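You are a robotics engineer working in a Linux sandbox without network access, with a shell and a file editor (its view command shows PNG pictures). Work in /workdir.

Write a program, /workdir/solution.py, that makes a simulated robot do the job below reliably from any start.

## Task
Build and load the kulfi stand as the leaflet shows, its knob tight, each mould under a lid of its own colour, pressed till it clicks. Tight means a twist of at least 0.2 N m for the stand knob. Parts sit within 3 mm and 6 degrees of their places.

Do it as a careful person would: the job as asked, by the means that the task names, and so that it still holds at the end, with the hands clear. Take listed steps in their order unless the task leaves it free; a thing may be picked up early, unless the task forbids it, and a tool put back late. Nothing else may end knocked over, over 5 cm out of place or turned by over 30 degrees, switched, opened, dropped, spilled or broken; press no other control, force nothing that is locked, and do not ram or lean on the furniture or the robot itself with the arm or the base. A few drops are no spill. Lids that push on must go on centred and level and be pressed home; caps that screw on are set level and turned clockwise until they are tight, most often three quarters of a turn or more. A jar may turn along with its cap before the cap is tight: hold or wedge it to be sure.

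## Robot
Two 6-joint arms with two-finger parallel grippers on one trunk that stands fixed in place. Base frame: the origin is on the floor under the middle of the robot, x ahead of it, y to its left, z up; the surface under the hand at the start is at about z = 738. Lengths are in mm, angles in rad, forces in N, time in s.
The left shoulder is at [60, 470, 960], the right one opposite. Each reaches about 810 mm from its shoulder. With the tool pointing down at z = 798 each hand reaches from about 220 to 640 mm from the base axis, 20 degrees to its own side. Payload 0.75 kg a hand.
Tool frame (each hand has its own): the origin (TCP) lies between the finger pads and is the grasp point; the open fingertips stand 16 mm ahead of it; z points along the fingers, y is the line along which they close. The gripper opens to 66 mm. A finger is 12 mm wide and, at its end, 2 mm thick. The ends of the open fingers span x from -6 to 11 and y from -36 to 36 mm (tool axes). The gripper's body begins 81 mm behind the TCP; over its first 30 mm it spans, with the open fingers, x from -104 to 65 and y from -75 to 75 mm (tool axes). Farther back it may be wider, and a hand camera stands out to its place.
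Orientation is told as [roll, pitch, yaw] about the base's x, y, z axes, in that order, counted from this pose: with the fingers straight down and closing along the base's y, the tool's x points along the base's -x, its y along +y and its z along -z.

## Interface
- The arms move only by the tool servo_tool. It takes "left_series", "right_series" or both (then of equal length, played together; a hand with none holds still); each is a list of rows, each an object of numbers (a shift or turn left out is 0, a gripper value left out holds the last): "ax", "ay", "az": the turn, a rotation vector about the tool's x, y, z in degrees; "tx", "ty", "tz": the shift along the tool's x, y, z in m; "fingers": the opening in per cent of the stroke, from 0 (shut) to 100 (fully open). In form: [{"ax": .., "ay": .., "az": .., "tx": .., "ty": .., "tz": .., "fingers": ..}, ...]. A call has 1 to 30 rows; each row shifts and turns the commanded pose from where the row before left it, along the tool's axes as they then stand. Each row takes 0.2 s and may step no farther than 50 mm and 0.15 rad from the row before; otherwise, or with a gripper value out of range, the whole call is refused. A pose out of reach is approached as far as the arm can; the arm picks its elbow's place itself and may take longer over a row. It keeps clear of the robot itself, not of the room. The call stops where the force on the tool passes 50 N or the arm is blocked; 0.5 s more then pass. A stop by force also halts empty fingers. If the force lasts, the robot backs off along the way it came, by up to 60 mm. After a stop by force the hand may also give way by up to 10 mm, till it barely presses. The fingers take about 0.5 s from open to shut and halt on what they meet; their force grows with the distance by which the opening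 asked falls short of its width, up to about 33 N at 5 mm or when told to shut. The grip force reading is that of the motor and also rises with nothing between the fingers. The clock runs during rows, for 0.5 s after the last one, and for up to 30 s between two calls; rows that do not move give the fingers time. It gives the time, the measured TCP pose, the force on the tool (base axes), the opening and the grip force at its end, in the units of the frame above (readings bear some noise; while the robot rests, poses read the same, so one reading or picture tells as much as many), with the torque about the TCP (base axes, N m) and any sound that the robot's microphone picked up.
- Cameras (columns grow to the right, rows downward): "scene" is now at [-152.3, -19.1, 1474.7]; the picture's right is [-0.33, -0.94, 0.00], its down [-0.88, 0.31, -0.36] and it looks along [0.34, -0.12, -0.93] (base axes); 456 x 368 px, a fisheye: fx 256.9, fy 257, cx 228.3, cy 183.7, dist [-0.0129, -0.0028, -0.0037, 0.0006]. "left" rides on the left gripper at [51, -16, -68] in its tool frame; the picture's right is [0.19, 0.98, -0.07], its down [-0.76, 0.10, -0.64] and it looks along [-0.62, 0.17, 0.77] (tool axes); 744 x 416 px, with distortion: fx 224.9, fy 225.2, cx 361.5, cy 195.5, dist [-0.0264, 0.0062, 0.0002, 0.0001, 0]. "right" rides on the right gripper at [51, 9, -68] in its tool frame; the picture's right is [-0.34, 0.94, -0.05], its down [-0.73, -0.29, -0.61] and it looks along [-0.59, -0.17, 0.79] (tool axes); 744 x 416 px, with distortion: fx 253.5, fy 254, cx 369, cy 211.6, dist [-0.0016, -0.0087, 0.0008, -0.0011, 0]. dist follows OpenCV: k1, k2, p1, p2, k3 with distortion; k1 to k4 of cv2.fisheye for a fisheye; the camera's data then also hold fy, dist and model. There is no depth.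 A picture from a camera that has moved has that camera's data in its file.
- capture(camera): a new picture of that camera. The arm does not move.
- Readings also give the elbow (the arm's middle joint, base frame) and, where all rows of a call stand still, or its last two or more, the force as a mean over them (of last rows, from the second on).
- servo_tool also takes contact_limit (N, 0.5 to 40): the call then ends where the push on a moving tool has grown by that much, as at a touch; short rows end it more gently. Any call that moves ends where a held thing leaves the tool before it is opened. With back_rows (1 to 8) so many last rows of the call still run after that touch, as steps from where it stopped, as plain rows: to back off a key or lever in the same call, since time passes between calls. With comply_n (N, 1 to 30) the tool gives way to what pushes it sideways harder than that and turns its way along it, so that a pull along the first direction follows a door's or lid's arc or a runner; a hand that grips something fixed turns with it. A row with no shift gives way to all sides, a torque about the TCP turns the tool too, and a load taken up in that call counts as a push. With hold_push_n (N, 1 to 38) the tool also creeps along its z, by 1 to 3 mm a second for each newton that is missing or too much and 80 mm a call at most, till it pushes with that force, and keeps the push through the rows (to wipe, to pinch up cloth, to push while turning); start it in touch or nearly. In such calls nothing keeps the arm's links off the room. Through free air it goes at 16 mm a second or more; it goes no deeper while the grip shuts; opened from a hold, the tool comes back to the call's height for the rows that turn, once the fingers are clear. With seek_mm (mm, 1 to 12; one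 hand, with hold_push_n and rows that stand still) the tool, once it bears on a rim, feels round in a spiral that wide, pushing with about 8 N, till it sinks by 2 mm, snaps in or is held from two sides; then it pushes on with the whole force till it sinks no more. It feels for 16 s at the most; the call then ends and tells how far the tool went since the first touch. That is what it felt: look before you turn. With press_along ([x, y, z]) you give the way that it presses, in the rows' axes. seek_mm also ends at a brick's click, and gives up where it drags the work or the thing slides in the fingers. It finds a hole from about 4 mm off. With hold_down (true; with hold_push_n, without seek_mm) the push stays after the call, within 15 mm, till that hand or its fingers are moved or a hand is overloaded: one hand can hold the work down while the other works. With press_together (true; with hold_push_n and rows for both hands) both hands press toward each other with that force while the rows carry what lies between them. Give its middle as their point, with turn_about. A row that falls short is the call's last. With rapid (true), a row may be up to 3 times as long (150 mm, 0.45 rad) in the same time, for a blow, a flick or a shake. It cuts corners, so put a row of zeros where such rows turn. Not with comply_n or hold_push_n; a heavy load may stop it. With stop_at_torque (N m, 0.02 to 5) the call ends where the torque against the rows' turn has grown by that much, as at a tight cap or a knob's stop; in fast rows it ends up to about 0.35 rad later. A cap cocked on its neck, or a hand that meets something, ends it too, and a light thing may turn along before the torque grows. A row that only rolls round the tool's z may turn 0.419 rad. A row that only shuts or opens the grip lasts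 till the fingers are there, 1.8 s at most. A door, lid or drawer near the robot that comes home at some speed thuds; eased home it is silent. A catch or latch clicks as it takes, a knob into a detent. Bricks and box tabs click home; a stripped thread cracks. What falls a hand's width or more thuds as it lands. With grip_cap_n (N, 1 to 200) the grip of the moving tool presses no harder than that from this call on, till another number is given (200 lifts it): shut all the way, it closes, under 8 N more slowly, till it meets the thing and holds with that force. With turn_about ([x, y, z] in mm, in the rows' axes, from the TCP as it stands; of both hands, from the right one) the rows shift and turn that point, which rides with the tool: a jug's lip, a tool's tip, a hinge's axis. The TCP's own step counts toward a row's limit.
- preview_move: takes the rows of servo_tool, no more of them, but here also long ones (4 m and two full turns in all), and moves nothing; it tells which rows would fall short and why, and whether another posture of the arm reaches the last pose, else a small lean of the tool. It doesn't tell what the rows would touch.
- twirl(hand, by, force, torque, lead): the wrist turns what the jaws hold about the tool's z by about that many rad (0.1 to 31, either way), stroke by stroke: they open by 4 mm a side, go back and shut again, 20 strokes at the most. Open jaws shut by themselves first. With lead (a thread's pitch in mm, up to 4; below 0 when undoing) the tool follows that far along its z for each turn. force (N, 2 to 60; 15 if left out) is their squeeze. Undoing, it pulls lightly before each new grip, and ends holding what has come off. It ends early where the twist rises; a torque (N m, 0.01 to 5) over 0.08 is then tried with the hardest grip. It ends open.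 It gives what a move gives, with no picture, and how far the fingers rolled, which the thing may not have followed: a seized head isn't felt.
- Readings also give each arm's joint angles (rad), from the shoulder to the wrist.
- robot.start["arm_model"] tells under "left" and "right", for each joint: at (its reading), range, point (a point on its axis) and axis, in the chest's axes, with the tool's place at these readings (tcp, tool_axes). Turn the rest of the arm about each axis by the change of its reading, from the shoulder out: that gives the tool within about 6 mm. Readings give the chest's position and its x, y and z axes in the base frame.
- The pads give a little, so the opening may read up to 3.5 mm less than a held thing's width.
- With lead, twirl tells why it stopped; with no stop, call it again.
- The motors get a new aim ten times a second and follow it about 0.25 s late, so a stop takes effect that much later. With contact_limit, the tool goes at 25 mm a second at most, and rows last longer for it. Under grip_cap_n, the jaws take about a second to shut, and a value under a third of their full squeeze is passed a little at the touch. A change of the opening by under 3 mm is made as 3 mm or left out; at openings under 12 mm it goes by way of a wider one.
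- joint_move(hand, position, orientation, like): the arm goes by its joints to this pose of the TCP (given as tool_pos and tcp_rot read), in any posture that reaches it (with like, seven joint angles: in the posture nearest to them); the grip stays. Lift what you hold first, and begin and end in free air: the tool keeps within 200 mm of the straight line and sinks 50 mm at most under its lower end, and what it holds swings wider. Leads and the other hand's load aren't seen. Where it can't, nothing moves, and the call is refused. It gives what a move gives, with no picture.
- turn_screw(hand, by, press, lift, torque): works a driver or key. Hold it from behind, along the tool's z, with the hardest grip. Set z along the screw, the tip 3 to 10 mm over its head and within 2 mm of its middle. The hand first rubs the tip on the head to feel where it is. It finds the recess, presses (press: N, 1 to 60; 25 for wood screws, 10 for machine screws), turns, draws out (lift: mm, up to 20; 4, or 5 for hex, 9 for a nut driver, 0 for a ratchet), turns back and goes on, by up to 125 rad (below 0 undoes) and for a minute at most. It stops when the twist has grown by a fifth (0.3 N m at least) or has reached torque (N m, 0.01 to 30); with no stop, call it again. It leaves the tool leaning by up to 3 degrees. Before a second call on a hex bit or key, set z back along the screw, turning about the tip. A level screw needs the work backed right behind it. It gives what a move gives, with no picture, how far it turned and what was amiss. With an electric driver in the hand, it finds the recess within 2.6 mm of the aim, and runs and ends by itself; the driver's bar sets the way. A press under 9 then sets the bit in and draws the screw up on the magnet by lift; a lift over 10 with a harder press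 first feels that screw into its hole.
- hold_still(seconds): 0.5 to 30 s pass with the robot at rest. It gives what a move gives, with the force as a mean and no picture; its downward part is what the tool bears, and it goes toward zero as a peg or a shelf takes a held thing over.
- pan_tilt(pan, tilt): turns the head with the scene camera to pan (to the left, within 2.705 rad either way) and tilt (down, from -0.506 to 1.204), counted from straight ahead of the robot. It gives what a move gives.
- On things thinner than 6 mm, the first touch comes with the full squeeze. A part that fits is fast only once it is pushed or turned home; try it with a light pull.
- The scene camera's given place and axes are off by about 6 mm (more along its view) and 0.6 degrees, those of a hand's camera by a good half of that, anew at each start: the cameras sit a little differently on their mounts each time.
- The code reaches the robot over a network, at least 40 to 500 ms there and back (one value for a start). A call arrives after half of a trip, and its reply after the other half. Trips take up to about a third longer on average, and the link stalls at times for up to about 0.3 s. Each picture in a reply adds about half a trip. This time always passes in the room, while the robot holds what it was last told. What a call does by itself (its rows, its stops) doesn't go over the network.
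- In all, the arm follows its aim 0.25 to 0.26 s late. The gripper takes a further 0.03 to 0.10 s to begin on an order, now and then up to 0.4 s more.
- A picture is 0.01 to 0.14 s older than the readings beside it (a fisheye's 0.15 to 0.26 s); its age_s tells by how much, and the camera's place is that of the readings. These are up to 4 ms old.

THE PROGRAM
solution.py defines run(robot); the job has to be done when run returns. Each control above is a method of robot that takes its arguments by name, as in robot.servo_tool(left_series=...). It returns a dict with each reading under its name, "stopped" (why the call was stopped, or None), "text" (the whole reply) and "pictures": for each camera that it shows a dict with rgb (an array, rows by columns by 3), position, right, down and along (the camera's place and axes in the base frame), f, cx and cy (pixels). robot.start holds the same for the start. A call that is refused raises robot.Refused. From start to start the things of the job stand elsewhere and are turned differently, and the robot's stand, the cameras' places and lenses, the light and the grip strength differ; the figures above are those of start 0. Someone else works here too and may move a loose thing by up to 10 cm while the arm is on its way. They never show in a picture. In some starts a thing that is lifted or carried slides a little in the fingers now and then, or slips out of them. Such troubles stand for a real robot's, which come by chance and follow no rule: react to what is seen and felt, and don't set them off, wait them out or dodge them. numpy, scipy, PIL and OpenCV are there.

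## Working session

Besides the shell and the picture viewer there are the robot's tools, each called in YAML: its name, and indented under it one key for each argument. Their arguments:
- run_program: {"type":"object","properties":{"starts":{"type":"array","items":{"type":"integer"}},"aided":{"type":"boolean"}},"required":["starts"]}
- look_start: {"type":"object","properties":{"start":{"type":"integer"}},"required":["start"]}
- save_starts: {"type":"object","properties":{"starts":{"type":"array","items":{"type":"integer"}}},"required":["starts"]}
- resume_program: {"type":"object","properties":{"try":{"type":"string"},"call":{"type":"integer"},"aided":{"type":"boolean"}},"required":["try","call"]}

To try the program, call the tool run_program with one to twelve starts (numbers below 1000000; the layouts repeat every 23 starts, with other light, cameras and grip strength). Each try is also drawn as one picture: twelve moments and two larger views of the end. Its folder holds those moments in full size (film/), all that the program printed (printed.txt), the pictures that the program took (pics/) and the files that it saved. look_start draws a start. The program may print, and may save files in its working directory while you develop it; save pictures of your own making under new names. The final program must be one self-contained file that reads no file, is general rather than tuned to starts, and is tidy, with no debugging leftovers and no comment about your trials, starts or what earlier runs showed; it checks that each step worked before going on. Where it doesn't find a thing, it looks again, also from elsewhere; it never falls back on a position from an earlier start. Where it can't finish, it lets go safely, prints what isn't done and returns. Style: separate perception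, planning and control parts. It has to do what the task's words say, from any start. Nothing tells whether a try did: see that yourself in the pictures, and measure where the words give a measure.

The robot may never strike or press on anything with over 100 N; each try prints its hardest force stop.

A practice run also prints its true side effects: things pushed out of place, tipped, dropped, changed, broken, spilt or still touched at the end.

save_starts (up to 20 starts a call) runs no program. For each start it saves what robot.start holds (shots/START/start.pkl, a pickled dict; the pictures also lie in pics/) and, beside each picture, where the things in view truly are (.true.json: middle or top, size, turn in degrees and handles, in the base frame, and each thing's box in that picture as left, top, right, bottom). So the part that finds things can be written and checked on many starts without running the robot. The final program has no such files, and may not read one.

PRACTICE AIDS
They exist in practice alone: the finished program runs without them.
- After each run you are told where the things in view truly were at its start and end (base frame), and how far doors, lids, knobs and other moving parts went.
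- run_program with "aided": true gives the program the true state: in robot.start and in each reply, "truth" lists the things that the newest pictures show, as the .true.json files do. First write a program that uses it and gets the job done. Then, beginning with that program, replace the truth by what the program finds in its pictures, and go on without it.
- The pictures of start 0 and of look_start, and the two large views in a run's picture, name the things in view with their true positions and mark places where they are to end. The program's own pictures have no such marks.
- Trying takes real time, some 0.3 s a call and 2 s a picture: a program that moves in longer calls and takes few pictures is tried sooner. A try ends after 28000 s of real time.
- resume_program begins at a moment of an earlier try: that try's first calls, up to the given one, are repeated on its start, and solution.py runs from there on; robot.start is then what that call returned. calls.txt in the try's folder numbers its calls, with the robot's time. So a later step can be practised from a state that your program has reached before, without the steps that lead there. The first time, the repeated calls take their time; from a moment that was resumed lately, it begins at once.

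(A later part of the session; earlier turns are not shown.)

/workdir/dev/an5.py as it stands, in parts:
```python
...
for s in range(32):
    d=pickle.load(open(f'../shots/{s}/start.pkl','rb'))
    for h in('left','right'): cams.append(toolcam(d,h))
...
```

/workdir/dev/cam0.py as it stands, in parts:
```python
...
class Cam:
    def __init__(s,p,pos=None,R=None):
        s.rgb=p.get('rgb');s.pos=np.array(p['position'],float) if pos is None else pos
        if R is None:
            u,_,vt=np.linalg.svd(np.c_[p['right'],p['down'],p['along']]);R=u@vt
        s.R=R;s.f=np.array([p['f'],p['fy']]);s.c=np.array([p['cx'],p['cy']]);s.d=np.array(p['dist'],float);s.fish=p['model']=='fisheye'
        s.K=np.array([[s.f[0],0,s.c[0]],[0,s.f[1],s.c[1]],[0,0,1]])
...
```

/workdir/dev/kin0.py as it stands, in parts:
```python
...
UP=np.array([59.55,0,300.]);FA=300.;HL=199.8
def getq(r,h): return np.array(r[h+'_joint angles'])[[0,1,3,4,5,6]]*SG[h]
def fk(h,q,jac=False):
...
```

View /workdir/v/a.png

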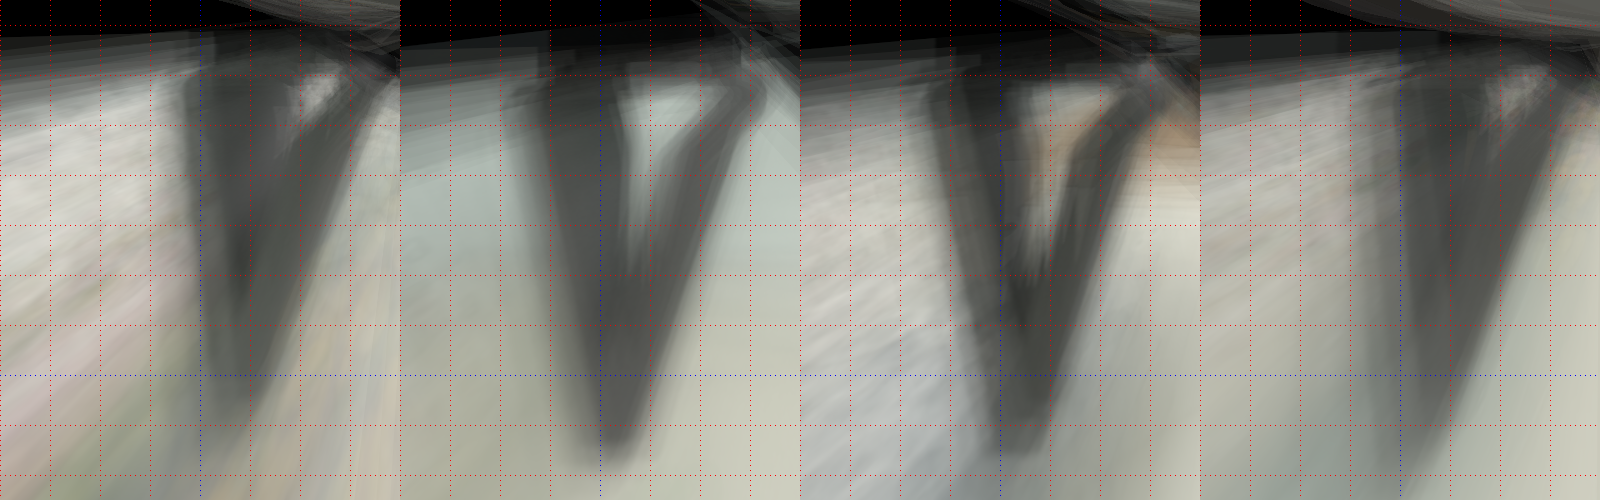

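```bash
mkdir -p /workdir/src; cd /workdir/src; cat > a_geometry.py <<'E'
"""Builds and loads the kulfi stand.

Lengths are in mm and angles in rad. Part measures are given for a disc of 162 mm and are
multiplied by the scale that is found at run time.
"""
import itertools
from collections import namedtuple

import cv2
import numpy as np
from scipy.spatial.transform import Rotation

# ----------------------------------------------------------------------------------------------
# Geometry and arm kinematics
# ----------------------------------------------------------------------------------------------

UP = np.array([0.0, 0.0, 1.0])
TOOL_DOWN = np.diag([-1.0, 1.0, -1.0])
DEG = np.pi / 180
HANDS = ("left", "right")


def turn(vector):
    """Rotation matrix of a rotation vector (or a stack of them)."""
    return Rotation.from_rotvec(vector).as_matrix()


def turn_vector(matrix):
    return Rotation.from_matrix(matrix).as_rotvec()


def about(axis, angle):
    """Rotation matrices about the coordinate axis 0, 1 or 2, for any shape of angles."""
    cos, sin = np.cos(angle), np.sin(angle)
    i, j = (axis + 1) % 3, (axis + 2) % 3
    matrix = np.zeros(np.shape(angle) + (3, 3))
    matrix[..., axis, axis] = 1
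    matrix[..., i, i] = matrix[..., j, j] = cos
    matrix[..., j, i], matrix[..., i, j] = sin, -sin
    return matrix


def heading(angle):
    """Level unit vectors for angles counted from the base's x axis."""
    return np.stack([np.cos(angle), np.sin(angle), np.zeros(np.shape(angle))], -1)


def bearing(vector):
    return np.arctan2(vector[1], vector[0])


def wrap(angle, period=2 * np.pi):
    return (angle + period / 2) % period - period / 2


def length(vector):
    return np.linalg.norm(vector, axis=-1)


def unit(vector):
    return vector / np.maximum(length(vector), 1e-9)[..., None]


def level(vector):
    return np.asarray(vector) * [1.0, 1.0, 0.0]


def swing(start, end):
    """The shortest rotation that takes one direction into another."""
    normal = np.cross(start, end)
    return turn(unit(normal) * np.arctan2(length(normal), np.dot(start, end)))


class Pose(namedtuple("Pose", "p R")):
    """A place and the axes that go with it."""

    def __matmul__(self, other):
        return Pose(self.at(other.p), self.R @ other.R)

    def at(self, local):
        return self.p + np.asarray(local, float) @ self.R.T

    def local(self, point):
        return (np.asarray(point, float) - self.p) @ self.R

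    def inverse(self):
        return Pose(-self.p @ self.R, self.R.T)

    def moved(self, shift):
        return Pose(self.p + shift, self.R)


def upright(point, yaw=0.0):
    return Pose(np.array(point, float), about(2, yaw))


def tool_axes(yaw, lean=0.0):
    """Fingers down with a level closing line, leaning so that their tips point toward yaw."""
    return about(2, yaw) @ about(1, -lean) @ TOOL_DOWN


class Kinematics:
    """A six-joint arm with a spherical wrist, measured off the robot's own arm model."""

    MOVING = [0, 1, 3, 4, 5, 6]

    def __init__(self, model, chest):
        points = np.array(model["point"]) + chest
        mirror = np.sign(model["axis"][0][2])
        self.signs = np.array([mirror, 1, 1, mirror, 1, mirror])
        self.limits = np.array(model["range"])[self.MOVING]
        self.shoulder = points[1]
        angles = self.joints(model["at"])
        self.upper = (points[3] - points[1]) @ about(2, angles[0]) @ about(1, angles[1]) * [1, 0, 1]
        self.fore = length(points[5] - points[3])
        self.hand = length(np.array(model["tcp"]) + chest - points[5])

    def joints(self, reading):
        return np.array(reading)[self.MOVING] * self.signs

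    def chain(self, q):
        """Tool pose, joint axes and points on them, for one set of angles or a stack of them."""
        waist = about(2, q[..., 0])
        upper = waist @ about(1, q[..., 1])
        fore = upper @ about(1, q[..., 2])
        rolled = fore @ about(2, q[..., 3])
        tool = rolled @ about(1, q[..., 4]) @ about(2, q[..., 5])
        elbow = self.shoulder + upper @ self.upper
        wrist = elbow + fore[..., 2] * self.fore
        shoulder = np.broadcast_to(self.shoulder, elbow.shape)
        axes = [waist[..., 2], waist[..., 1], waist[..., 1], fore[..., 2], rolled[..., 1], tool[..., 2]]
        points = [shoulder, shoulder, elbow, wrist, wrist, wrist]
        return Pose(wrist + tool[..., 2] * self.hand, tool), np.stack(axes, -2), np.stack(points, -2)

    def forward(self, q):
        return self.chain(q)[0]

    def jacobian(self, q, point):
        """Shift of a point on the tool (three rows) and the tool's turn (three rows) by joint."""
        _, axes, points = self.chain(q)
        return np.concatenate([np.cross(axes, point[..., None, :] - points), axes], -1).swapaxes(-1, -2)

    def inverse(self, pose):
        """Elbow-up joint angles for a tool pose; out of reach, those of the stretched arm."""
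        wrist = pose.p - pose.R[:, 2] * self.hand - self.shoulder
        upper, span = length(self.upper), length(wrist)
        slope = np.arctan2(length(wrist[:2]), wrist[2])
        rise = np.arccos(np.clip((upper**2 + span**2 - self.fore**2) / (2 * upper * span), -1, 1))
        fall = np.arccos(np.clip((self.fore**2 + span**2 - upper**2) / (2 * self.fore * span), -1, 1))
        waist = bearing(wrist)
        shoulder = slope - rise - np.arctan2(self.upper[0], self.upper[2])
        rest = (about(2, waist) @ about(1, slope + fall)).T @ pose.R
        return np.array([waist, shoulder, slope + fall - shoulder, np.arctan2(rest[1, 2], rest[0, 2]),
                         np.arccos(np.clip(rest[2, 2], -1, 1)), np.arctan2(rest[2, 1], -rest[2, 0])])

    def margin(self, pose):
        """The least angle that any joint has to spare at this pose; negative out of reach."""
        q = self.inverse(pose)
        low, high = self.limits.T.copy()
        low[2] = np.arctan2(self.upper[0], self.upper[2]) + 0.2     # elbow nearly straight
        low[3], high[3], low[4] = -1.5, 1.5, 0.2                    # wrist nearly straight
        return min((q - low).min(), (high - q).min())


E
cat > b_vision.py <<'E'
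# ----------------------------------------------------------------------------------------------
# Perception: pictures, outlines of round parts and how to fit them
# ----------------------------------------------------------------------------------------------

COLOURS = ("yellow", "pink", "green")

# Mixes of red, green and blue that are high inside an outline and low outside of it.
CHANNELS = {
    "yellow": (0.45, 0.45, -0.9),
    "pink": (0.9, -1.35, 0.45),
    "green": (-1.1, 1.4, -0.3),
    "yellow fill": (0.2, 0.4, 1.0),
    "pink fill": (0.1, 0.8, 0.3),
    "green fill": (0.6, 0.3, 0.1),
    "light": (0.33, 0.34, 0.33),
    "dark": (-0.33, -0.34, -0.33),
}


def sample(image, pixels, outside=0.0):
    """Values of an image at pixels of any shape, interpolated."""
    flat = pixels.reshape(-1, 2).astype(np.float32)
    count = len(flat)
    grid = np.pad(flat, ((0, -count % 256), (0, 0))).reshape(-1, 256, 2)
    values = cv2.remap(image, grid, None, cv2.INTER_LINEAR, borderValue=(outside,) * 4)
    return values.reshape((-1,) + image.shape[2:])[:count].reshape(pixels.shape[:-1] + image.shape[2:])


class View:
    """A picture with its lens, its pose and the mask of pixels that nothing known hides."""

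    def __init__(self, picture):
        self.rgb = picture["rgb"].astype(np.float32)
        left, _, right = np.linalg.svd(np.column_stack([picture[k] for k in ("right", "down", "along")]))
        self.pose = Pose(np.array(picture["position"], float), left @ right)
        self.focal = np.array([picture["f"], picture.get("fy", picture["f"])])
        self.centre = np.array([picture["cx"], picture["cy"]])
        self.distortion = np.array(picture.get("dist", np.zeros(5)), float)
        self.fisheye = picture.get("model") == "fisheye"
        self.clear = np.pad(np.ones(np.subtract(self.rgb.shape[:2], 6), np.float32), 3)
        self.gradients = {}

    def project(self, points):
        return self.pixels(self.pose.local(points))

    def pixels(self, local):
        """Pixels of points that are given in the camera's own frame."""
        x, y, z = np.moveaxis(local, -1, 0)
        if self.fisheye:
            radius = np.hypot(x, y) + 1e-9
            angle = np.arctan2(radius, z)
            gain = angle * np.polyval([*self.distortion[::-1], 1], angle**2) / radius
            return local[..., :2] * gain[..., None] * self.focal + self.centre
        x, y = x / np.maximum(z, 0.1), y / np.maximum(z, 0.1)
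        k1, k2, p1, p2, k3 = self.distortion
        square = np.minimum(x * x + y * y, 1.3 * np.sum((self.centre / self.focal) ** 2))
        bound = square / (x * x + y * y + 1e-12)
        gain = 1 + square * (k1 + square * (k2 + square * k3)) + 2 * bound * (p1 * y + p2 * x)
        return np.stack([x * gain + p2 * square, y * gain + p1 * square], -1) * self.focal + self.centre

    def rays(self, pixels):
        lens = np.array([[self.focal[0], 0, self.centre[0]], [0, self.focal[1], self.centre[1]], [0, 0, 1]])
        undistort = cv2.fisheye.undistortPoints if self.fisheye else cv2.undistortPoints
        flat = undistort(np.array(pixels, float).reshape(-1, 1, 2), lens, self.distortion).reshape(-1, 2)
        return unit(np.column_stack([flat, np.ones(len(flat))]) @ self.pose.R.T)

    def on_plane(self, pixels, height):
        rays = self.rays(pixels)
        return self.pose.p + rays * ((height - self.pose.p[2]) / np.minimum(rays[:, 2], -1e-3))[:, None]

    def pixel_size(self, point):
        return length(point - self.pose.p) / self.focal[0]

    def visible(self, pixels):
        return sample(self.clear, pixels) > 0.99

    def hull(self, points, grow=0):
        """Mask of the convex body with these corners, grown by some pixels."""
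        outline = cv2.convexHull(np.clip(self.project(points), -5000, 5000).round().astype(np.int32))
        mask = cv2.fillConvexPoly(np.zeros(self.clear.shape, np.uint8), outline, 1)
        if grow:
            cv2.polylines(mask, [outline], True, 1, 2 * grow)
        return mask > 0

    def gradient(self, channel, blur):
        if (channel, blur) not in self.gradients:
            if channel == "any":
                image = self.rgb @ np.float32([[0.33, 1.2, 0.5], [0.34, -1.2, 0.5], [0.33, 0, -1.0]])
            else:
                image = (self.rgb @ np.float32(CHANNELS[channel]))[..., None]
            image = cv2.GaussianBlur(image, (0, 0), blur)
            self.gradients[channel, blur] = [
                np.atleast_3d(cv2.Sobel(image, cv2.CV_32F, 1 - k, k, scale=1 / 8)) for k in (0, 1)]
        return self.gradients[channel, blur]

    def edge_strength(self, pixels, normals, channels, blur):
        """Fall per pixel along each point's outward normal; pixels is [point, trial, 2]."""
        strength = np.zeros(pixels.shape[:2], np.float32)
        for channel in set(channels):
            chosen = channels == channel
            slopes = self.gradient(channel, blur)
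            fall = -sum(sample(slopes[k], pixels[chosen]) * normals[chosen, k, None, None] for k in (0, 1))
            strength[chosen] = length(fall) if channel == "any" else fall[..., 0]
        return strength


class Ring(namedtuple("Ring", "radius z channel side slope middle count",
                      defaults=(0, 0.0, (0.0, 0.0), 32))):
    """A level circle on a part. side 1 keeps the arc whose wall faces the eye, -1 the other."""

    def trace(self, eye):
        outward = heading((np.arange(self.count) + 0.5) * 2 * np.pi / self.count)
        points = outward * self.radius + [*self.middle, self.z]
        facing = np.sum((outward - self.slope * UP) * (eye - points), axis=1)
        keep = facing * self.side >= 0
        return points[keep], np.cross(UP, outward[keep]), outward[keep]


class Flank(namedtuple("Flank", "low_radius low high_radius high channel count", defaults=(5,))):
    """The two straight sides that a cone or cylinder shows to the eye."""

    def trace(self, eye):
        slope = (self.high_radius - self.low_radius) / (self.high - self.low)
        ratio = (self.low_radius + slope * (eye[2] - self.low)) / max(length(eye[:2]), 1e-6)
        count = self.count if abs(ratio) < 0.9 else 0
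        sides = bearing(eye) + np.arccos(np.clip(ratio, -1, 1)) * np.repeat([-1, 1], count)
        rise = np.tile((np.arange(count) + 0.5) / self.count * (self.high - self.low), 2)[:, None]
        outward = heading(sides)
        return outward * (self.low_radius + slope * rise) + UP * (self.low + rise), UP + slope * outward, outward


Outline = namedtuple("Outline", "points normals channels")
Fit = namedtuple("Fit", "pose information support seen")


def outline(view, shape, pose, scale):
    """A shape's edge points in its own frame, with their outward normals in the picture."""
    traces = [edge.trace(pose.local(view.pose.p) / scale) for edge in shape]
    points, along, outward = (np.concatenate(column) for column in zip(*traces))
    points = points * scale
    pixels = view.project(pose.at(points))
    normals = unit(view.project(pose.at(points + 0.1 * along)) - pixels)[:, ::-1] * [1, -1]
    normals *= np.sign(np.sum(normals * (view.project(pose.at(points + 0.1 * outward)) - pixels), 1))[:, None]
    return Outline(points, normals, np.repeat([edge.channel for edge in shape], [len(t[0]) for t in traces]))


def match_scores(view, shape, pose, scale, shifts, contrast=5.0, blur=1.4):
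    """How well the outline lies on edges (up to 1) for each shift of the pose."""
    model = outline(view, shape, pose, scale)
    pixels = view.project(pose.at(model.points)[:, None] + shifts)
    strength = np.tanh(view.edge_strength(pixels, model.normals, model.channels, blur) / contrast)
    return np.where(view.visible(pixels), strength, 0.3).mean(axis=0)


def search(view, shape, pose, scale, radius, count=1, apart=20.0, **matching):
    """The best places for a shape within a level radius round a pose, as (score, pose)."""
    step = max(view.pixel_size(pose.p) * matching.get("blur", 1.4), 0.5)
    half = int(np.ceil(min(radius / step, 14)))
    tile = step * np.array([(i, j, 0) for i in range(-half, half + 1) for j in range(-half, half + 1)])
    width = step * (2 * half + 1)
    tiles = int(np.ceil(radius / width - 0.5))
    shifts, scores = [], []
    for i, j in itertools.product(range(-tiles, tiles + 1), repeat=2):
        middle = width * np.array([i, j, 0])
        near = tile[length(tile + middle) <= radius]
        if len(near):
            shifts.append(near + middle)
            scores.append(match_scores(view, shape, pose.moved(middle), scale, near, **matching))
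    shifts, scores = np.concatenate(shifts), np.concatenate(scores)
    found = []
    for _ in range(count):
        best = scores.argmax()
        found.append((float(scores[best]), pose.moved(shifts[best])))
        scores = np.where(length(shifts - shifts[best]) < apart, -1, scores)
    return found


def nearest_edges(view, model, pixels, reach, floor):
    """For each outline point, the offset along its normal to the best edge, and whether it has one."""
    offsets = np.arange(-reach - 0.5, reach + 0.6, 0.5)
    trials = pixels[:, None] + model.normals[:, None] * offsets[:, None]
    strength = view.edge_strength(trials, model.normals, model.channels, 0.7) * view.visible(trials)
    before, middle, after = strength[:, :-2], strength[:, 1:-1], strength[:, 2:]
    peaks = (middle > before) & (middle >= after) & (middle > floor) & (before * after != 0)
    best = np.argmax(peaks * middle / (1 + (offsets[1:-1] / reach) ** 2), axis=1)
    before, middle, after, found = (a[np.arange(len(best)), best] for a in (before, middle, after, peaks))
    between = 0.25 * (after - before) / np.maximum(2 * middle - before - after, 1e-6)
    return np.where(found, offsets[best + 1] + between, 0.0), found


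def fit(view, shape, pose, scale, shift=(30, 30, 30), tilt=0.0, spin=0.0, floor=1.5, reaches=(4, 3, 2, 2)):
    """Moves a shape onto the picture's edges. shift, tilt and spin say how far it may be off.

    support is the share of the visible outline that lies on edges, seen the share that is visible.
    """
    prior = np.diag(1 / np.square(np.maximum([*shift, tilt, tilt, spin], 1e-6)))
    total = np.zeros(6)
    for reach in reaches:
        model = outline(view, shape, pose, scale)
        pixels = view.project(pose.at(model.points))
        offsets, found = nearest_edges(view, model, pixels, reach, floor)
        points = pose.at(model.points)
        by_shift = np.einsum("nkc,nc->nk", view.project(points[:, None] + 0.01 * np.eye(3)) - pixels[:, None],
                             model.normals) / 0.01
        slopes = np.hstack([by_shift, np.cross(points - pose.p, by_shift)])
        errors = np.zeros(len(points))
        for spread in (reach, reach / 2, reach / 4, reach / 4):
            weighted = slopes.T * (found / (1 + (errors / spread) ** 2) / 0.5**2)
            step = np.linalg.solve(weighted @ slopes + prior, weighted @ offsets - prior @ total)
            errors = offsets - slopes @ step
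        total += step
        pose = Pose(pose.p + step[:3], turn(step[3:]) @ pose.R)
    visible = view.visible(pixels)
    support = np.sum(found & visible & (abs(errors) < 0.9)) / max(visible.sum(), 1)
    return Fit(pose, (weighted @ slopes)[:3, :3], support, visible.mean())


E
cd ../dev; cat > an6.py <<'E'
import pickle,sys
exec(open('../src/a_geometry.py').read()+open('../src/b_vision.py').read())
np.set_printoptions(suppress=True,linewidth=200,precision=2)
def cyl(r,z0,z1,ch): return [Ring(r,z1,ch,-1),Ring(r,z0,ch,1),Flank(r,z0,r,z1,ch,1)]
LID=lambda c:cyl(23,-5,5,c)
TOP=lambda c:[Ring(18.7,0,c+' fill',1),Ring(18.7,-1,c+' fill',-1)]
HOLE=[Ring(15,0,'dark',1),Ring(15,-1.5,'dark',-1)]
DISC=[Ring(81,0,'light',count=64)]+[r._replace(middle=tuple(57*heading(k*np.pi/3)[:2]),count=16) for k in range(6) for r in HOLE]
def fingers(view,tool,gap):
    for s in(-1,1):
        g=gap/2
        P=[(x,s*(g+y),z) for z,xs,ys in[(18,(-4,9),(-2,4)),(-45,(-17,22),(0,26)),(-58,(-20,25),(0,30))] for x in xs for y in ys]
        view.clear[view.hull(tool.at(P),6)]=0
cn=dict(yell='yellow',mang='yellow',pink='pink',rose='pink',gree='green',pist='green')
def dots(im,view,shape,pose,u,col):
    for p in view.project(pose.at(outline(view,shape,pose,u).points)): cv2.circle(im,tuple((p*16).astype(int).clip(-1e5,1e5).astype(int).tolist()),10,col,-1,cv2.LINE_AA,4)
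if __name__=='__main__':
  out={};ims=[]
  for s in(0,2,7):
    L=pickle.load(open(f'../runs/006_start{s}/log.pkl','rb'))
    T=[e for e in L if e['tag']=='park'][0]['reply']['truth']
    u=(T[0]['size'][0]+[t for t in T if 'disc' in t['name']][0]['size'][0])/2/162.2
    recs=[]
    for n,e in enumerate([e for e in L if e['name']=='capture' and e['tag']!='park']):
        h=e['args']['camera'];v=View(e['reply']['pictures'][h]);st=e['state']
        tool=Pose(np.array(st[h+'_tool_pos']),Rotation.from_euler('xyz',st[h+'_tcp_rot']).as_matrix()@TOOL_DOWN)
        fingers(v,tool,66);im=(v.rgb*(.6+.4*v.clear[...,None])+40*(1-v.clear[...,None])).astype(np.uint8);obs=[]
        for i,t in enumerate(T):
            items=[]
            def inview(p):
                q=v.project(p);return v.pose.local(p)[2]>30 and -20<q[0]<764 and -20<q[1]<436 and length(p-v.pose.p)<520
            if 'lid' in t['name'] and t['tilt']==0: items=[(LID(cn[t['name'][:4]]),upright(t['centre'][:2]+[t['foot_top_z'][0]+5*u]),(i,0))]
            if 'kulfi mould' in t['name']: items=[(TOP(cn[t['name'][:4]]),upright(t['centre'][:2]+[t['foot_top_z'][1]]),(i,0))]
            items=[(a,search(v,a,b,u,8+0.08*length(b.p-v.pose.p))[0][1],c,b.p) for a,b,c in items if inview(b.p)]
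            if 'disc' in t['name']:
                b=upright(t['centre'][:2]+[t['foot_top_z'][0]+3*u],t['yaw']*DEG)
                if inview(b.p):
                    sc,g=max((search(v,DISC,upright(b.p,t['yaw']*DEG+a),u,30,blur=2)[0] for a in(-.08,-.04,0,.04,.08)),key=lambda a:a[0])
                    f=fit(v,DISC,g,u,tilt=.1,spin=.1,reaches=(10,8,6,4,3,2));dots(im,v,DISC[:1],f.pose,u,(0,0,255))
                    if f.support>.3: items=[(HOLE,f.pose@upright(57*u*heading(k*np.pi/3)),(i,k),b.at(57*u*heading(k*np.pi/3))) for k in range(6)]+[(DISC[:1],f.pose,(i,6),b.p)]
            for sh,g,key,P in items:
                f=fit(v,sh,g,u,reaches=(6,4,3,2,2))
                ok=f.support>.75 and f.seen>.7
                dots(im,v,sh,f.pose,u,(0,255,255) if ok else (255,0,0))
                if ok: obs.append((key,t['name'],P,v.pose.local(f.pose.p)))
        recs.append(dict(h=h,tag=e['tag'],state={k:a for k,a in st.items() if k not in('truth','text')},cam=tuple(v.pose),tool=tuple(tool),obs=obs,f=v.focal[0],cmd=e['cmd'][h]))
        if n in(4,15,50) : ims.append(cv2.resize(im,None,fx=.8,fy=.8,interpolation=cv2.INTER_AREA))
    out[s]=recs; print(s,u,[len(r['obs']) for r in recs])
  pickle.dump(out,open('cal.pkl','wb'))
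  cv2.imwrite('../v/a.png',np.vstack([np.hstack(ims[i:i+3]) for i in(0,3,6)])[...,::-1])
E
time python3 an6.py
```

```text
0 0.998766954377312 [3, 7, 8, 4, 8, 6, 5, 7, 7, 6, 5, 9, 6, 7, 8, 8, 8, 9, 4, 9, 8, 5, 4, 8, 2, 1, 6, 5, 4, 5, 5, 5, 5, 6, 7, 7, 7, 6, 5, 5, 3, 6, 7, 7, 7, 6, 6, 4, 7, 7, 7, 7, 5, 4, 7, 7, 5, 6, 5, 4, 7, 7, 7, 7, 6, 7, 11, 6, 5, 5, 5, 5, 4, 5, 6, 6, 6, 6, 6, 6, 5, 5]
2 1.0419235511713933 [1, 2, 7, 6, 4, 5, 4, 3, 7, 4, 7, 3, 7, 2, 6, 8, 8, 3, 8, 9, 6, 4, 5, 8, 1, 4, 5, 7, 3, 4, 3, 3, 3, 4, 4, 3, 4, 3, 6, 5, 4, 6, 7, 7, 7, 6, 4, 7, 7, 7, 7, 6, 7, 7, 6, 6, 5, 5, 6, 7, 6, 7, 7, 7, 7, 6, 7, 5, 6, 6, 6, 6, 6, 5, 6, 7, 7, 7, 7, 7, 7, 6]
7 1.1313193588162762 [6, 6, 8, 7, 6, 6, 4, 7, 4, 7, 6, 8, 6, 7, 10, 10, 9, 8, 4, 7, 8, 8, 2, 8, 3, 5, 7, 7, 7, 5, 5, 6, 8, 7, 10, 9, 9, 8, 8, 7, 6, 6, 7, 7, 7, 6, 7, 7, 5, 7, 7, 7, 7, 6, 6, 7, 6, 6, 6, 4, 4, 7, 4, 7, 7, 6, 6, 7, 6, 5, 5, 5, 6, 6, 6, 6, 6, 6, 7, 7, 6, 5]
real	0m40.829s
user	0m40.221s
sys	0m0.629s
```

View /workdir/v/a.png

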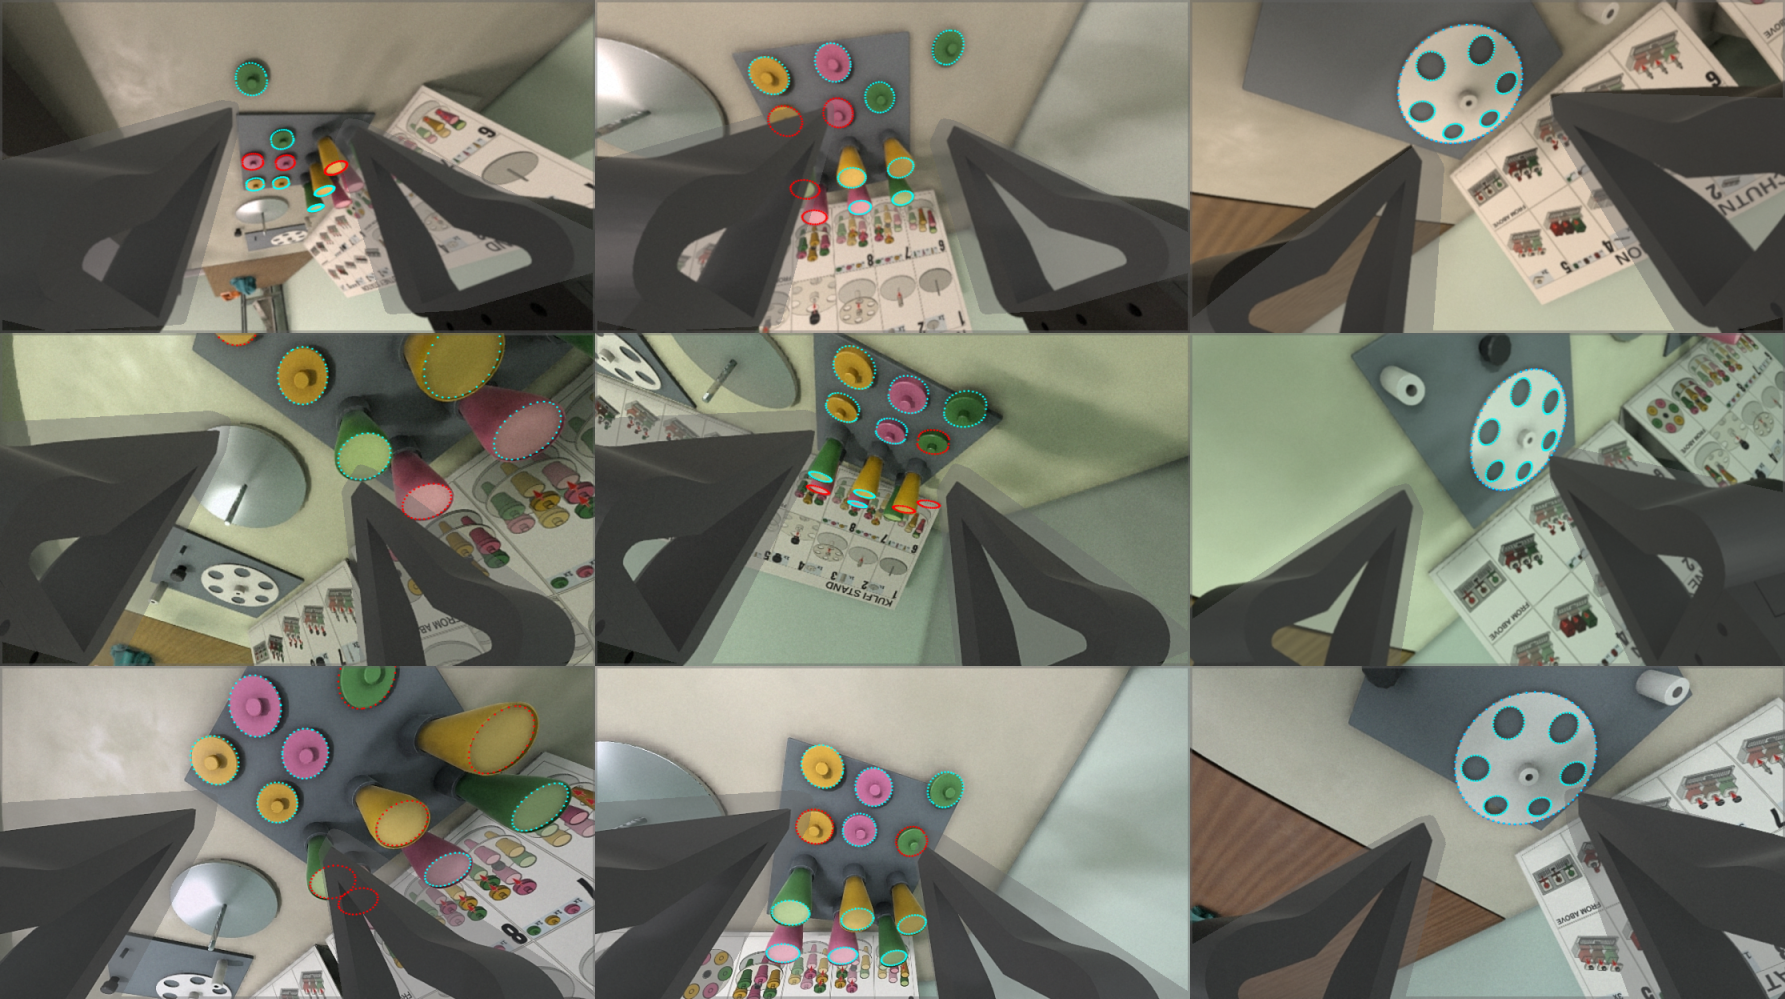

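```bash
cd /workdir/dev; cat > an7.py <<'E'
import pickle,sys
exec(open('../src/a_geometry.py').read())
from scipy.optimize import least_squares
np.set_printoptions(suppress=True,linewidth=200,precision=1)
D=pickle.load(open('cal.pkl','rb'))
def setup(s,h):
    st=pickle.load(open(f'../shots/{s}/start.pkl','rb'))
    K=Kinematics(st['arm_model'][h],np.array([0,0,960.]))
    recs=[r for r in D[s] if r['h']==h]
    Q=np.array([K.joints(r['state'][h+'_joint angles']) for r in recs])
    M=[K.forward(q).inverse()@Pose(*r['cam']) for q,r in zip(Q,recs)]
    mount=Pose(np.mean([m.p for m in M],0),Rotation.from_matrix([m.R for m in M]).mean().as_matrix())
    Q2=np.array([K.inverse(Pose(*r['cam'])@mount.inverse()) for r in recs])
    return K,recs,Q2,mount,np.std(Q2-Q,0)*1000
def grav(K,Q):
    tool,ax,pt=K.chain(Q)
    g=np.array([0,0,-9.81])
    coms=[(0.9,(pt[:,1]+pt[:,2])/2,2),(0.7,(pt[:,2]+pt[:,3])/2,3),(0.8,pt[:,3]+tool.R[:,:,2]*85-tool.R[:,:,0]*10,6)]
    T=np.zeros(Q.shape)
    for m,c,n in coms: T[:,:n]+=np.einsum('njk,njk->nj',ax,np.cross(c[:,None]-pt,m*g))[:,:n]/1000
    return T
def solve(s,h,model,show=False):
    K,recs,Q,mount,sd=setup(s,h)
    keys=sorted({o[0] for r in recs for o in r['obs']})
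    O=[(i,keys.index(o[0]),o[2],o[3],0 if 'lid' in o[1] else 1 if 'kulfi' in o[1] else 2 if o[0][1]<6 else 3) for i,r in enumerate(recs) for o in r['obs']]
    vi,li,P,X,cl=[np.array(a) for a in zip(*O)];f=recs[0]['f']
    G=grav(K,Q)
    lag=np.array([q-K.inverse(Pose(*r['cmd'])) for q,r in zip(Q,recs)]);lag-=np.median(lag,0)
    blocks=dict(off=[40]*6,mp=[3]*3,mr=[7]*3,L=[.4,.4,1]*len(keys))
    if 'g' in model: blocks['g']=[1e-3,10,15,50,50,50]
    if 's' in model: blocks['s']=[1e-3,1e-3,1e-3,20,20,20]
    if 'l' in model: blocks['l']=[1]*6
    if 'b' in model: blocks['bp']=[3]*3;blocks['br']=[10]*3
    if 'k' in model: blocks['k']=[20]*6
    if 'h' in model: blocks['h']=[20]*12
    if 'F' in model: blocks['F']=[15]*(6*len(recs))
    sig=np.concatenate(list(blocks.values()));idx=dict(zip(blocks,np.split(np.arange(len(sig)),np.cumsum([len(b) for b in blocks.values()])[:-1])))
    def pred(x):
        x=x*sig;g=lambda k:x[idx[k]] if k in idx else 0
        dq=g('off')+g('g')*(G-G.mean(0)*[1,1,1,0,0,0])+g('s')*np.tanh(G/.02)+g('l')*lag*1000+g('k')*(Q-Q.mean(0))
        if 'h' in idx: dq=dq+g('h')[:6]*np.sin(Q)+g('h')[6:]*np.cos(Q)
        if 'F' in idx: dq=dq+g('F').reshape(-1,6)
        t=K.forward(Q+dq/1000)
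        p=t.p+t.R@(mount.p+g('mp'));R=t.R@turn(g('mr')/1000)@mount.R
        if 'bp' in idx: B=turn(g('br')/1000);p=(p-K.shoulder)@B.T+K.shoulder+g('bp');R=B@R
        return np.einsum('nij,ni->nj',R[vi],P+g('L').reshape(-1,3)[li]-p[vi])
    def res(x): return np.r_[((unit(pred(x))-unit(X))*f/.4).ravel(),x]
    x=np.zeros(len(sig));w=np.ones(len(X))
    for it in range(10):
        r=res(x);J=np.stack([(res(x+1e-4*e)-r)/1e-4 for e in np.eye(len(x))],1)
        W=np.r_[np.repeat(w,3),np.ones(len(x))]
        x=x-np.linalg.solve(J.T@(J*W[:,None]),J.T@(r*W))
        e=length(unit(pred(x))-unit(X))*f;w=1/(1+(e/max(2*np.median(e),.5))**2)
    print(s,h,model,'med %.2f p90 %.2f'%(np.median(e),np.percentile(e,90)),*([f'{k}{(x*sig)[idx[k]]}' for k in idx if k not in 'LF'] if show else []))
    return locals()
if __name__=='__main__':
  for s in D:
    for h in HANDS:
        for m in['','g','gs','gsl','gsb','gsh','gsF']: r=solve(s,h,m,m=='gs')
        print('   F sd',(r['x']*r['sig'])[r['idx']['F']].reshape(-1,6).std(0),'read sd',r['sd'],'size',[round(float(np.median((length(r['pred'](r['x']))/length(r['X']))[r['cl']==c])),3) for c in range(4) if (r['cl']==c).any()])
E
time python3 an7.py
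```

```text
0 left  med 0.40 p90 1.16
0 left g med 0.31 p90 0.84
0 left gs med 0.31 p90 0.83 off[ -9.3   8.1 -16.   32.9  27.4  31.1] mp[-1.7 -2.8  3.7] mr[-5.1 -4.5  1.9] g[  0.   -1.2  -2.4 -17.    9.7   6. ] s[ 0.   0.  -0.   1.2  0.3 -0.4]
0 left gsl med 0.31 p90 0.78
0 left gsb med 0.22 p90 0.67
0 left gsh med 0.24 p90 0.69
0 left gsF med 0.14 p90 0.42
   F sd [2.4 3.1 2.  2.4 2.2 2.2] read sd [0.8 0.8 1.6 1.2 1.5 1.5] size [0.959, 0.955]
0 right  med 0.19 p90 0.37
0 right g med 0.19 p90 0.38
0 right gs med 0.19 p90 0.37 off[  9.1   2.1  -5.3 -22.8   0.3  19.2] mp[-5.   3.  -0.6] mr[-8.2  4.2 -0.5] g[ 0.  -0.7  1.5  6.  -2.2  2.8] s[ 0.   0.  -0.  -0.3 -0.5  0.5]
0 right gsl med 0.19 p90 0.38
0 right gsb med 0.17 p90 0.29
0 right gsh med 0.19 p90 0.38
0 right gsF med 0.05 p90 0.12
   F sd [3.4 4.  2.6 2.8 2.9 2.5] read sd [0.9 0.8 1.1 1.2 1.3 1.1] size [0.971, 0.937, 1.029, 0.983]
2 left  med 0.99 p90 2.64
2 left g med 0.56 p90 1.53
2 left gs med 0.50 p90 1.54 off[ 13.1 -21.8  32.  -56.9 -51.9 -20.3] mp[ 4.7 -0.   1.7] mr[ 2.8 -4.2 -1. ] g[  0.    3.1   8.9  31.  -21.9  36.9] s[ 0.  -0.   0.  -2.   0.2 -1.4]
2 left gsl med 0.45 p90 1.72
2 left gsb med 0.26 p90 0.96
2 left gsh med 0.33 p90 1.19
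2 left gsF med 0.13 p90 0.47
   F sd [3.7 2.5 3.4 2.7 2.8 2.4] read sd [0.7 0.9 1.1 0.9 1.3 1.1] size [0.966, 0.945]
2 right  med 0.32 p90 1.00
2 right g med 0.27 p90 0.51
2 right gs med 0.27 p90 0.53 off[-3.8  5.6 -6.9 -2.  14.3 -6.3] mp[ 4.1  0.9 -8.3] mr[-9.8 -0.6 -0.2] g[ 0.  -1.6 -1.6 -4.   6.4 -1. ] s[ 0.   0.  -0.   0.7  0.7  0.6]
2 right gsl med 0.25 p90 0.49
2 right gsb med 0.19 p90 0.35
2 right gsh med 0.20 p90 0.38
2 right gsF med 0.07 p90 0.14
   F sd [3.2 2.7 2.5 2.5 3.  2.8] read sd [0.7 0.8 1.4 1.3 1.2 1.3] size [0.963, 0.952, 1.034, 0.98]
7 left  med 0.42 p90 1.11
7 left g med 0.30 p90 0.78
7 left gs med 0.30 p90 0.80 off[  2.1  11.6 -19.1   3.8  32.7   8.5] mp[3.8 2.3 3.9] mr[-7.2  0.1 -0.6] g[  0.   -1.4  -4.1 -12.2   5.5  12.5] s[ 0.   0.  -0.   1.1 -0.3 -0.2]
7 left gsl med 0.30 p90 0.78
7 left gsb med 0.22 p90 0.54
7 left gsh med 0.24 p90 0.60
7 left gsF med 0.11 p90 0.35
   F sd [2.6 2.4 1.9 2.2 2.1 2.2] read sd [0.8 0.9 1.  1.  1.2 1. ] size [0.97, 0.97]
7 right  med 0.20 p90 0.39
7 right g med 0.19 p90 0.36
7 right gs med 0.19 p90 0.36 off[  9.7  10.5  -4.  -21.7  -6.   45. ] mp[-2.5 -1.3 -0.1] mr[-4.6  0.4  1.5] g[ 0.  -0.2  1.4 -3.2 -5.1 -8.5] s[ 0.   0.  -0.   0.1 -4.1  0.6]
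7 right gsl med 0.18 p90 0.37
7 right gsb med 0.20 p90 0.37
7 right gsh med 0.17 p90 0.33
7 right gsF med 0.06 p90 0.11
   F sd [2.6 1.5 1.6 1.1 1.7 1.4] read sd [0.8 1.  1.1 1.3 1.2 1.2] size [1.04, 0.978]
real	0m9.653s
user	0m18.156s
sys	0m0.180s
```

```bash
cd /workdir/dev; python3 - <<'E'
s=open('an7.py').read()
s=s.replace("blocks=dict(off=[40]*6,","blocks=dict(off=[40 if 'o' in model else 1e-3]*6,")
s=s.replace("    if 'F' in model: blocks","""    if 'w' in model: blocks['w']=[50]*3
    if 'p' in model: blocks['p']=[5]*3
    if 't' in model: blocks['t']=[50]*3
    if 'a' in model: blocks['a']=[50]*3
    if 'r' in model: blocks['r']=[50]*6
    if 'W' in model: blocks['W']=[50]*9
    if 'P' in model: blocks['P']=[10]*9
    if 'F' in model: blocks""")
s=s.replace("        p=t.p+t.R@","""        if 'r' in idx: t=Pose(t.p,K.forward(Q+(dq+g('r'))/1000).R)
        if 'w' in idx: t=Pose(t.p,turn(g('w')/1000)@t.R)
        if 'a' in idx: t=Pose(t.p,turn(about(2,Q[:,0])@g('a')/1000)@t.R)
        if 'W' in idx: t=Pose(t.p,turn((t.p-t.p.mean(0))@g('W').reshape(3,3)/1e6)@t.R)
        if 'P' in idx: t=Pose(t.p+(t.p-t.p.mean(0))@g('P').reshape(3,3)/1e3,t.R)
        if 't' in idx: t=Pose(t.p,t.R@turn(g('t')/1000))
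        p=t.p+g('p')+t.R@""")
s=s[:s.index("if __name__")]+'''if __name__=='__main__':
  import io,contextlib
  for m in sys.argv[1:]:
    out=[]
    for s in D:
      for h in HANDS:
        if m.endswith('!'): r=solve(s,h,m,True)
        else:
          with contextlib.redirect_stdout(io.StringIO()): r=solve(s,h,m)
        out.append('%.3f/%.2f'%(np.median(r['e']),np.percentile(r['e'],85)))
    print(m.ljust(8),*out)
'''
open('an7.py','w').write(s)
E
python3 an7.py o og ogb wp tp ap rp wtp ow ot oa or owp owpg orpg owtpg wpW wpWP owtpgWP owtpgWPl 'owpg!' 'wp!'
```

```text
o        0.403/0.96 0.192/0.33 0.995/2.32 0.317/0.85 0.421/0.91 0.204/0.34
og       0.313/0.66 0.194/0.33 0.563/1.38 0.267/0.45 0.304/0.64 0.189/0.33
ogb      0.225/0.47 0.167/0.27 0.274/0.70 0.191/0.31 0.212/0.43 0.201/0.34
wp       0.918/3.20 0.363/1.00 1.420/6.52 0.589/2.10 0.607/2.74 0.621/1.41
tp       1.685/5.31 1.588/3.15 3.963/8.57 0.572/2.02 0.967/2.98 1.448/3.96
ap       0.689/1.78 0.404/0.95 1.097/3.69 0.628/1.76 0.363/1.82 0.383/1.20
rp       0.395/0.87 0.318/0.59 0.869/1.88 0.364/0.74 0.357/0.76 0.282/0.51
wtp      0.912/3.20 0.374/0.92 1.410/6.55 0.592/2.09 0.618/2.74 0.602/1.45
ow       0.361/0.87 0.208/0.33 0.810/2.30 0.306/0.68 0.389/0.88 0.199/0.34
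ot       0.409/0.96 0.193/0.33 0.999/2.30 0.317/0.87 0.419/0.91 0.204/0.34
oa       0.387/0.97 0.189/0.31 0.892/2.31 0.328/0.70 0.404/0.93 0.201/0.35
or       0.332/0.75 0.187/0.31 0.737/1.44 0.294/0.49 0.355/0.74 0.186/0.33
owp      0.248/0.51 0.166/0.28 0.288/0.77 0.180/0.30 0.216/0.40 0.185/0.32
owpg     0.240/0.51 0.166/0.27 0.280/0.72 0.178/0.30 0.229/0.45 0.194/0.30
orpg     0.238/0.52 0.161/0.27 0.276/0.68 0.181/0.31 0.225/0.44 0.195/0.30
owtpg    0.236/0.51 0.166/0.27 0.279/0.71 0.177/0.31 0.226/0.45 0.195/0.30
wpW      0.614/1.67 0.312/0.63 1.343/3.23 0.411/1.28 0.464/1.53 0.417/1.06
wpWP     0.577/1.58 0.267/0.53 1.287/3.20 0.403/1.16 0.467/1.53 0.406/1.02
owtpgWP  0.201/0.46 0.156/0.27 0.247/0.58 0.153/0.26 0.201/0.42 0.153/0.26
owtpgWPl 0.206/0.45 0.165/0.25 0.242/0.58 0.146/0.25 0.195/0.41 0.152/0.23
0 left owpg! med 0.24 p90 0.67 off[-13.7   6.8  -8.7  31.5  29.5  28. ] mp[-1.6 -1.6  2.6] mr[-1.6 -4.7  1.4] g[ 0.  -0.6  2.2  1.5 -2.3 -0.2] w[ 2.8 -9.9 -1.9] p[ 3.1  0.  -0.4]
0 right owpg! med 0.17 p90 0.30 off[  8.5  -8.9  -4.9 -25.6   1.2  15.8] mp[-5.   3.  -1.4] mr[-8.3  4.1 -0.6] g[ 0.  -0.4  1.3 -1.5 -3.5 13.1] w[ 4.9 -0.7 -5.2] p[-2.3 -0.2 -8.8]
2 left owpg! med 0.28 p90 0.82 off[ 18.7   1.9 -12.4 -60.4 -41.9 -24.6] mp[ 3.1 -0.7 -0.7] mr[ 1.4  3.4 -0.8] g[ 0.  -0.8  0.8 -6.8 -8.3 44.1] w[ 4.8 -6.3 -7.2] p[-13.7   3.   -3.5]
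2 right owpg! med 0.18 p90 0.33 off[-0.   1.9  4.7 -1.4 16.6 -2.7] mp[  3.3   1.7 -10.4] mr[-6.7  1.4 -0.4] g[ 0.  -0.3  1.7 -3.2 -5.5 15.4] w[ 3.3 -0.4  3.1] p[ 6.4 -0.6 -1.1]
7 left owpg! med 0.23 p90 0.55 off[-3.9  0.1 -1.6  2.6 29.5  6.3] mp[3.8 2.9 3.7] mr[-5.1  0.2 -0.9] g[ 0.  -0.1  1.1 -1.6 -5.5 11.1] w[ 2.2 -5.4 -1.3] p[ 5.3  1.3 -1.4]
7 right owpg! med 0.19 p90 0.36 off[  2.7  14.1  -6.4 -22.5  -7.8  44.2] mp[-2.6 -1.  -1.2] mr[-3.5  0.8  1.4] g[  0.   -0.4   2.9  -6.2 -10.6   7.1] w[ 4.6 -2.5  0.4] p[-1.1  3.3 -0.6]
owpg!    0.240/0.51 0.166/0.27 0.280/0.72 0.178/0.30 0.229/0.45 0.194/0.30
0 left wp! med 0.92 p90 3.85 off[0. 0. 0. 0. 0. 0.] mp[-1.6  0.4  3.9] mr[ 5.6 -1.   6. ] w[ 63.7 -13.2 -50.8] p[-3.3 -1.8  2.4]
0 right wp! med 0.36 p90 1.36 off[-0. -0. -0. -0. -0.  0.] mp[-6.2  3.3 -0.6] mr[-15.2   5.   48.7] w[-47.9 -10.6  43.1] p[ 1.7  5.7 -0. ]
2 left wp! med 1.42 p90 8.88 off[-0. -0. -0. -0. -0.  0.] mp[ 2.7 -0.7  2.7] mr[-3.4  0.  20.2] w[-107.6    3.4   76.8] p[1.7 1.6 1.2]
2 right wp! med 0.59 p90 2.48 off[-0.  0.  0. -0.  0. -0.] mp[ 0.6  0.8 -8.7] mr[-7.3 10.5 -7.9] w[-0.4  0.8  6.8] p[-2.7 -5.2 -0.8]
7 left wp! med 0.61 p90 2.94 off[ 0.  0.  0.  0.  0. -0.] mp[4.1 2.1 5.8] mr[ -4.8  -0.6 -20.9] w[ 20.2  16.2 -34.4] p[-1.3  1.5  2.2]
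7 right wp! med 0.62 p90 1.74 off[ 0. -0. -0. -0. -0.  0.] mp[-4.8  1.  -1. ] mr[-11.5   3.9  78.7] w[-43.2 -17.1  38.3] p[ 2.2  6.1 -5.3]
wp!      0.918/3.20 0.363/1.00 1.420/6.52 0.589/2.10 0.607/2.74 0.621/1.41
```

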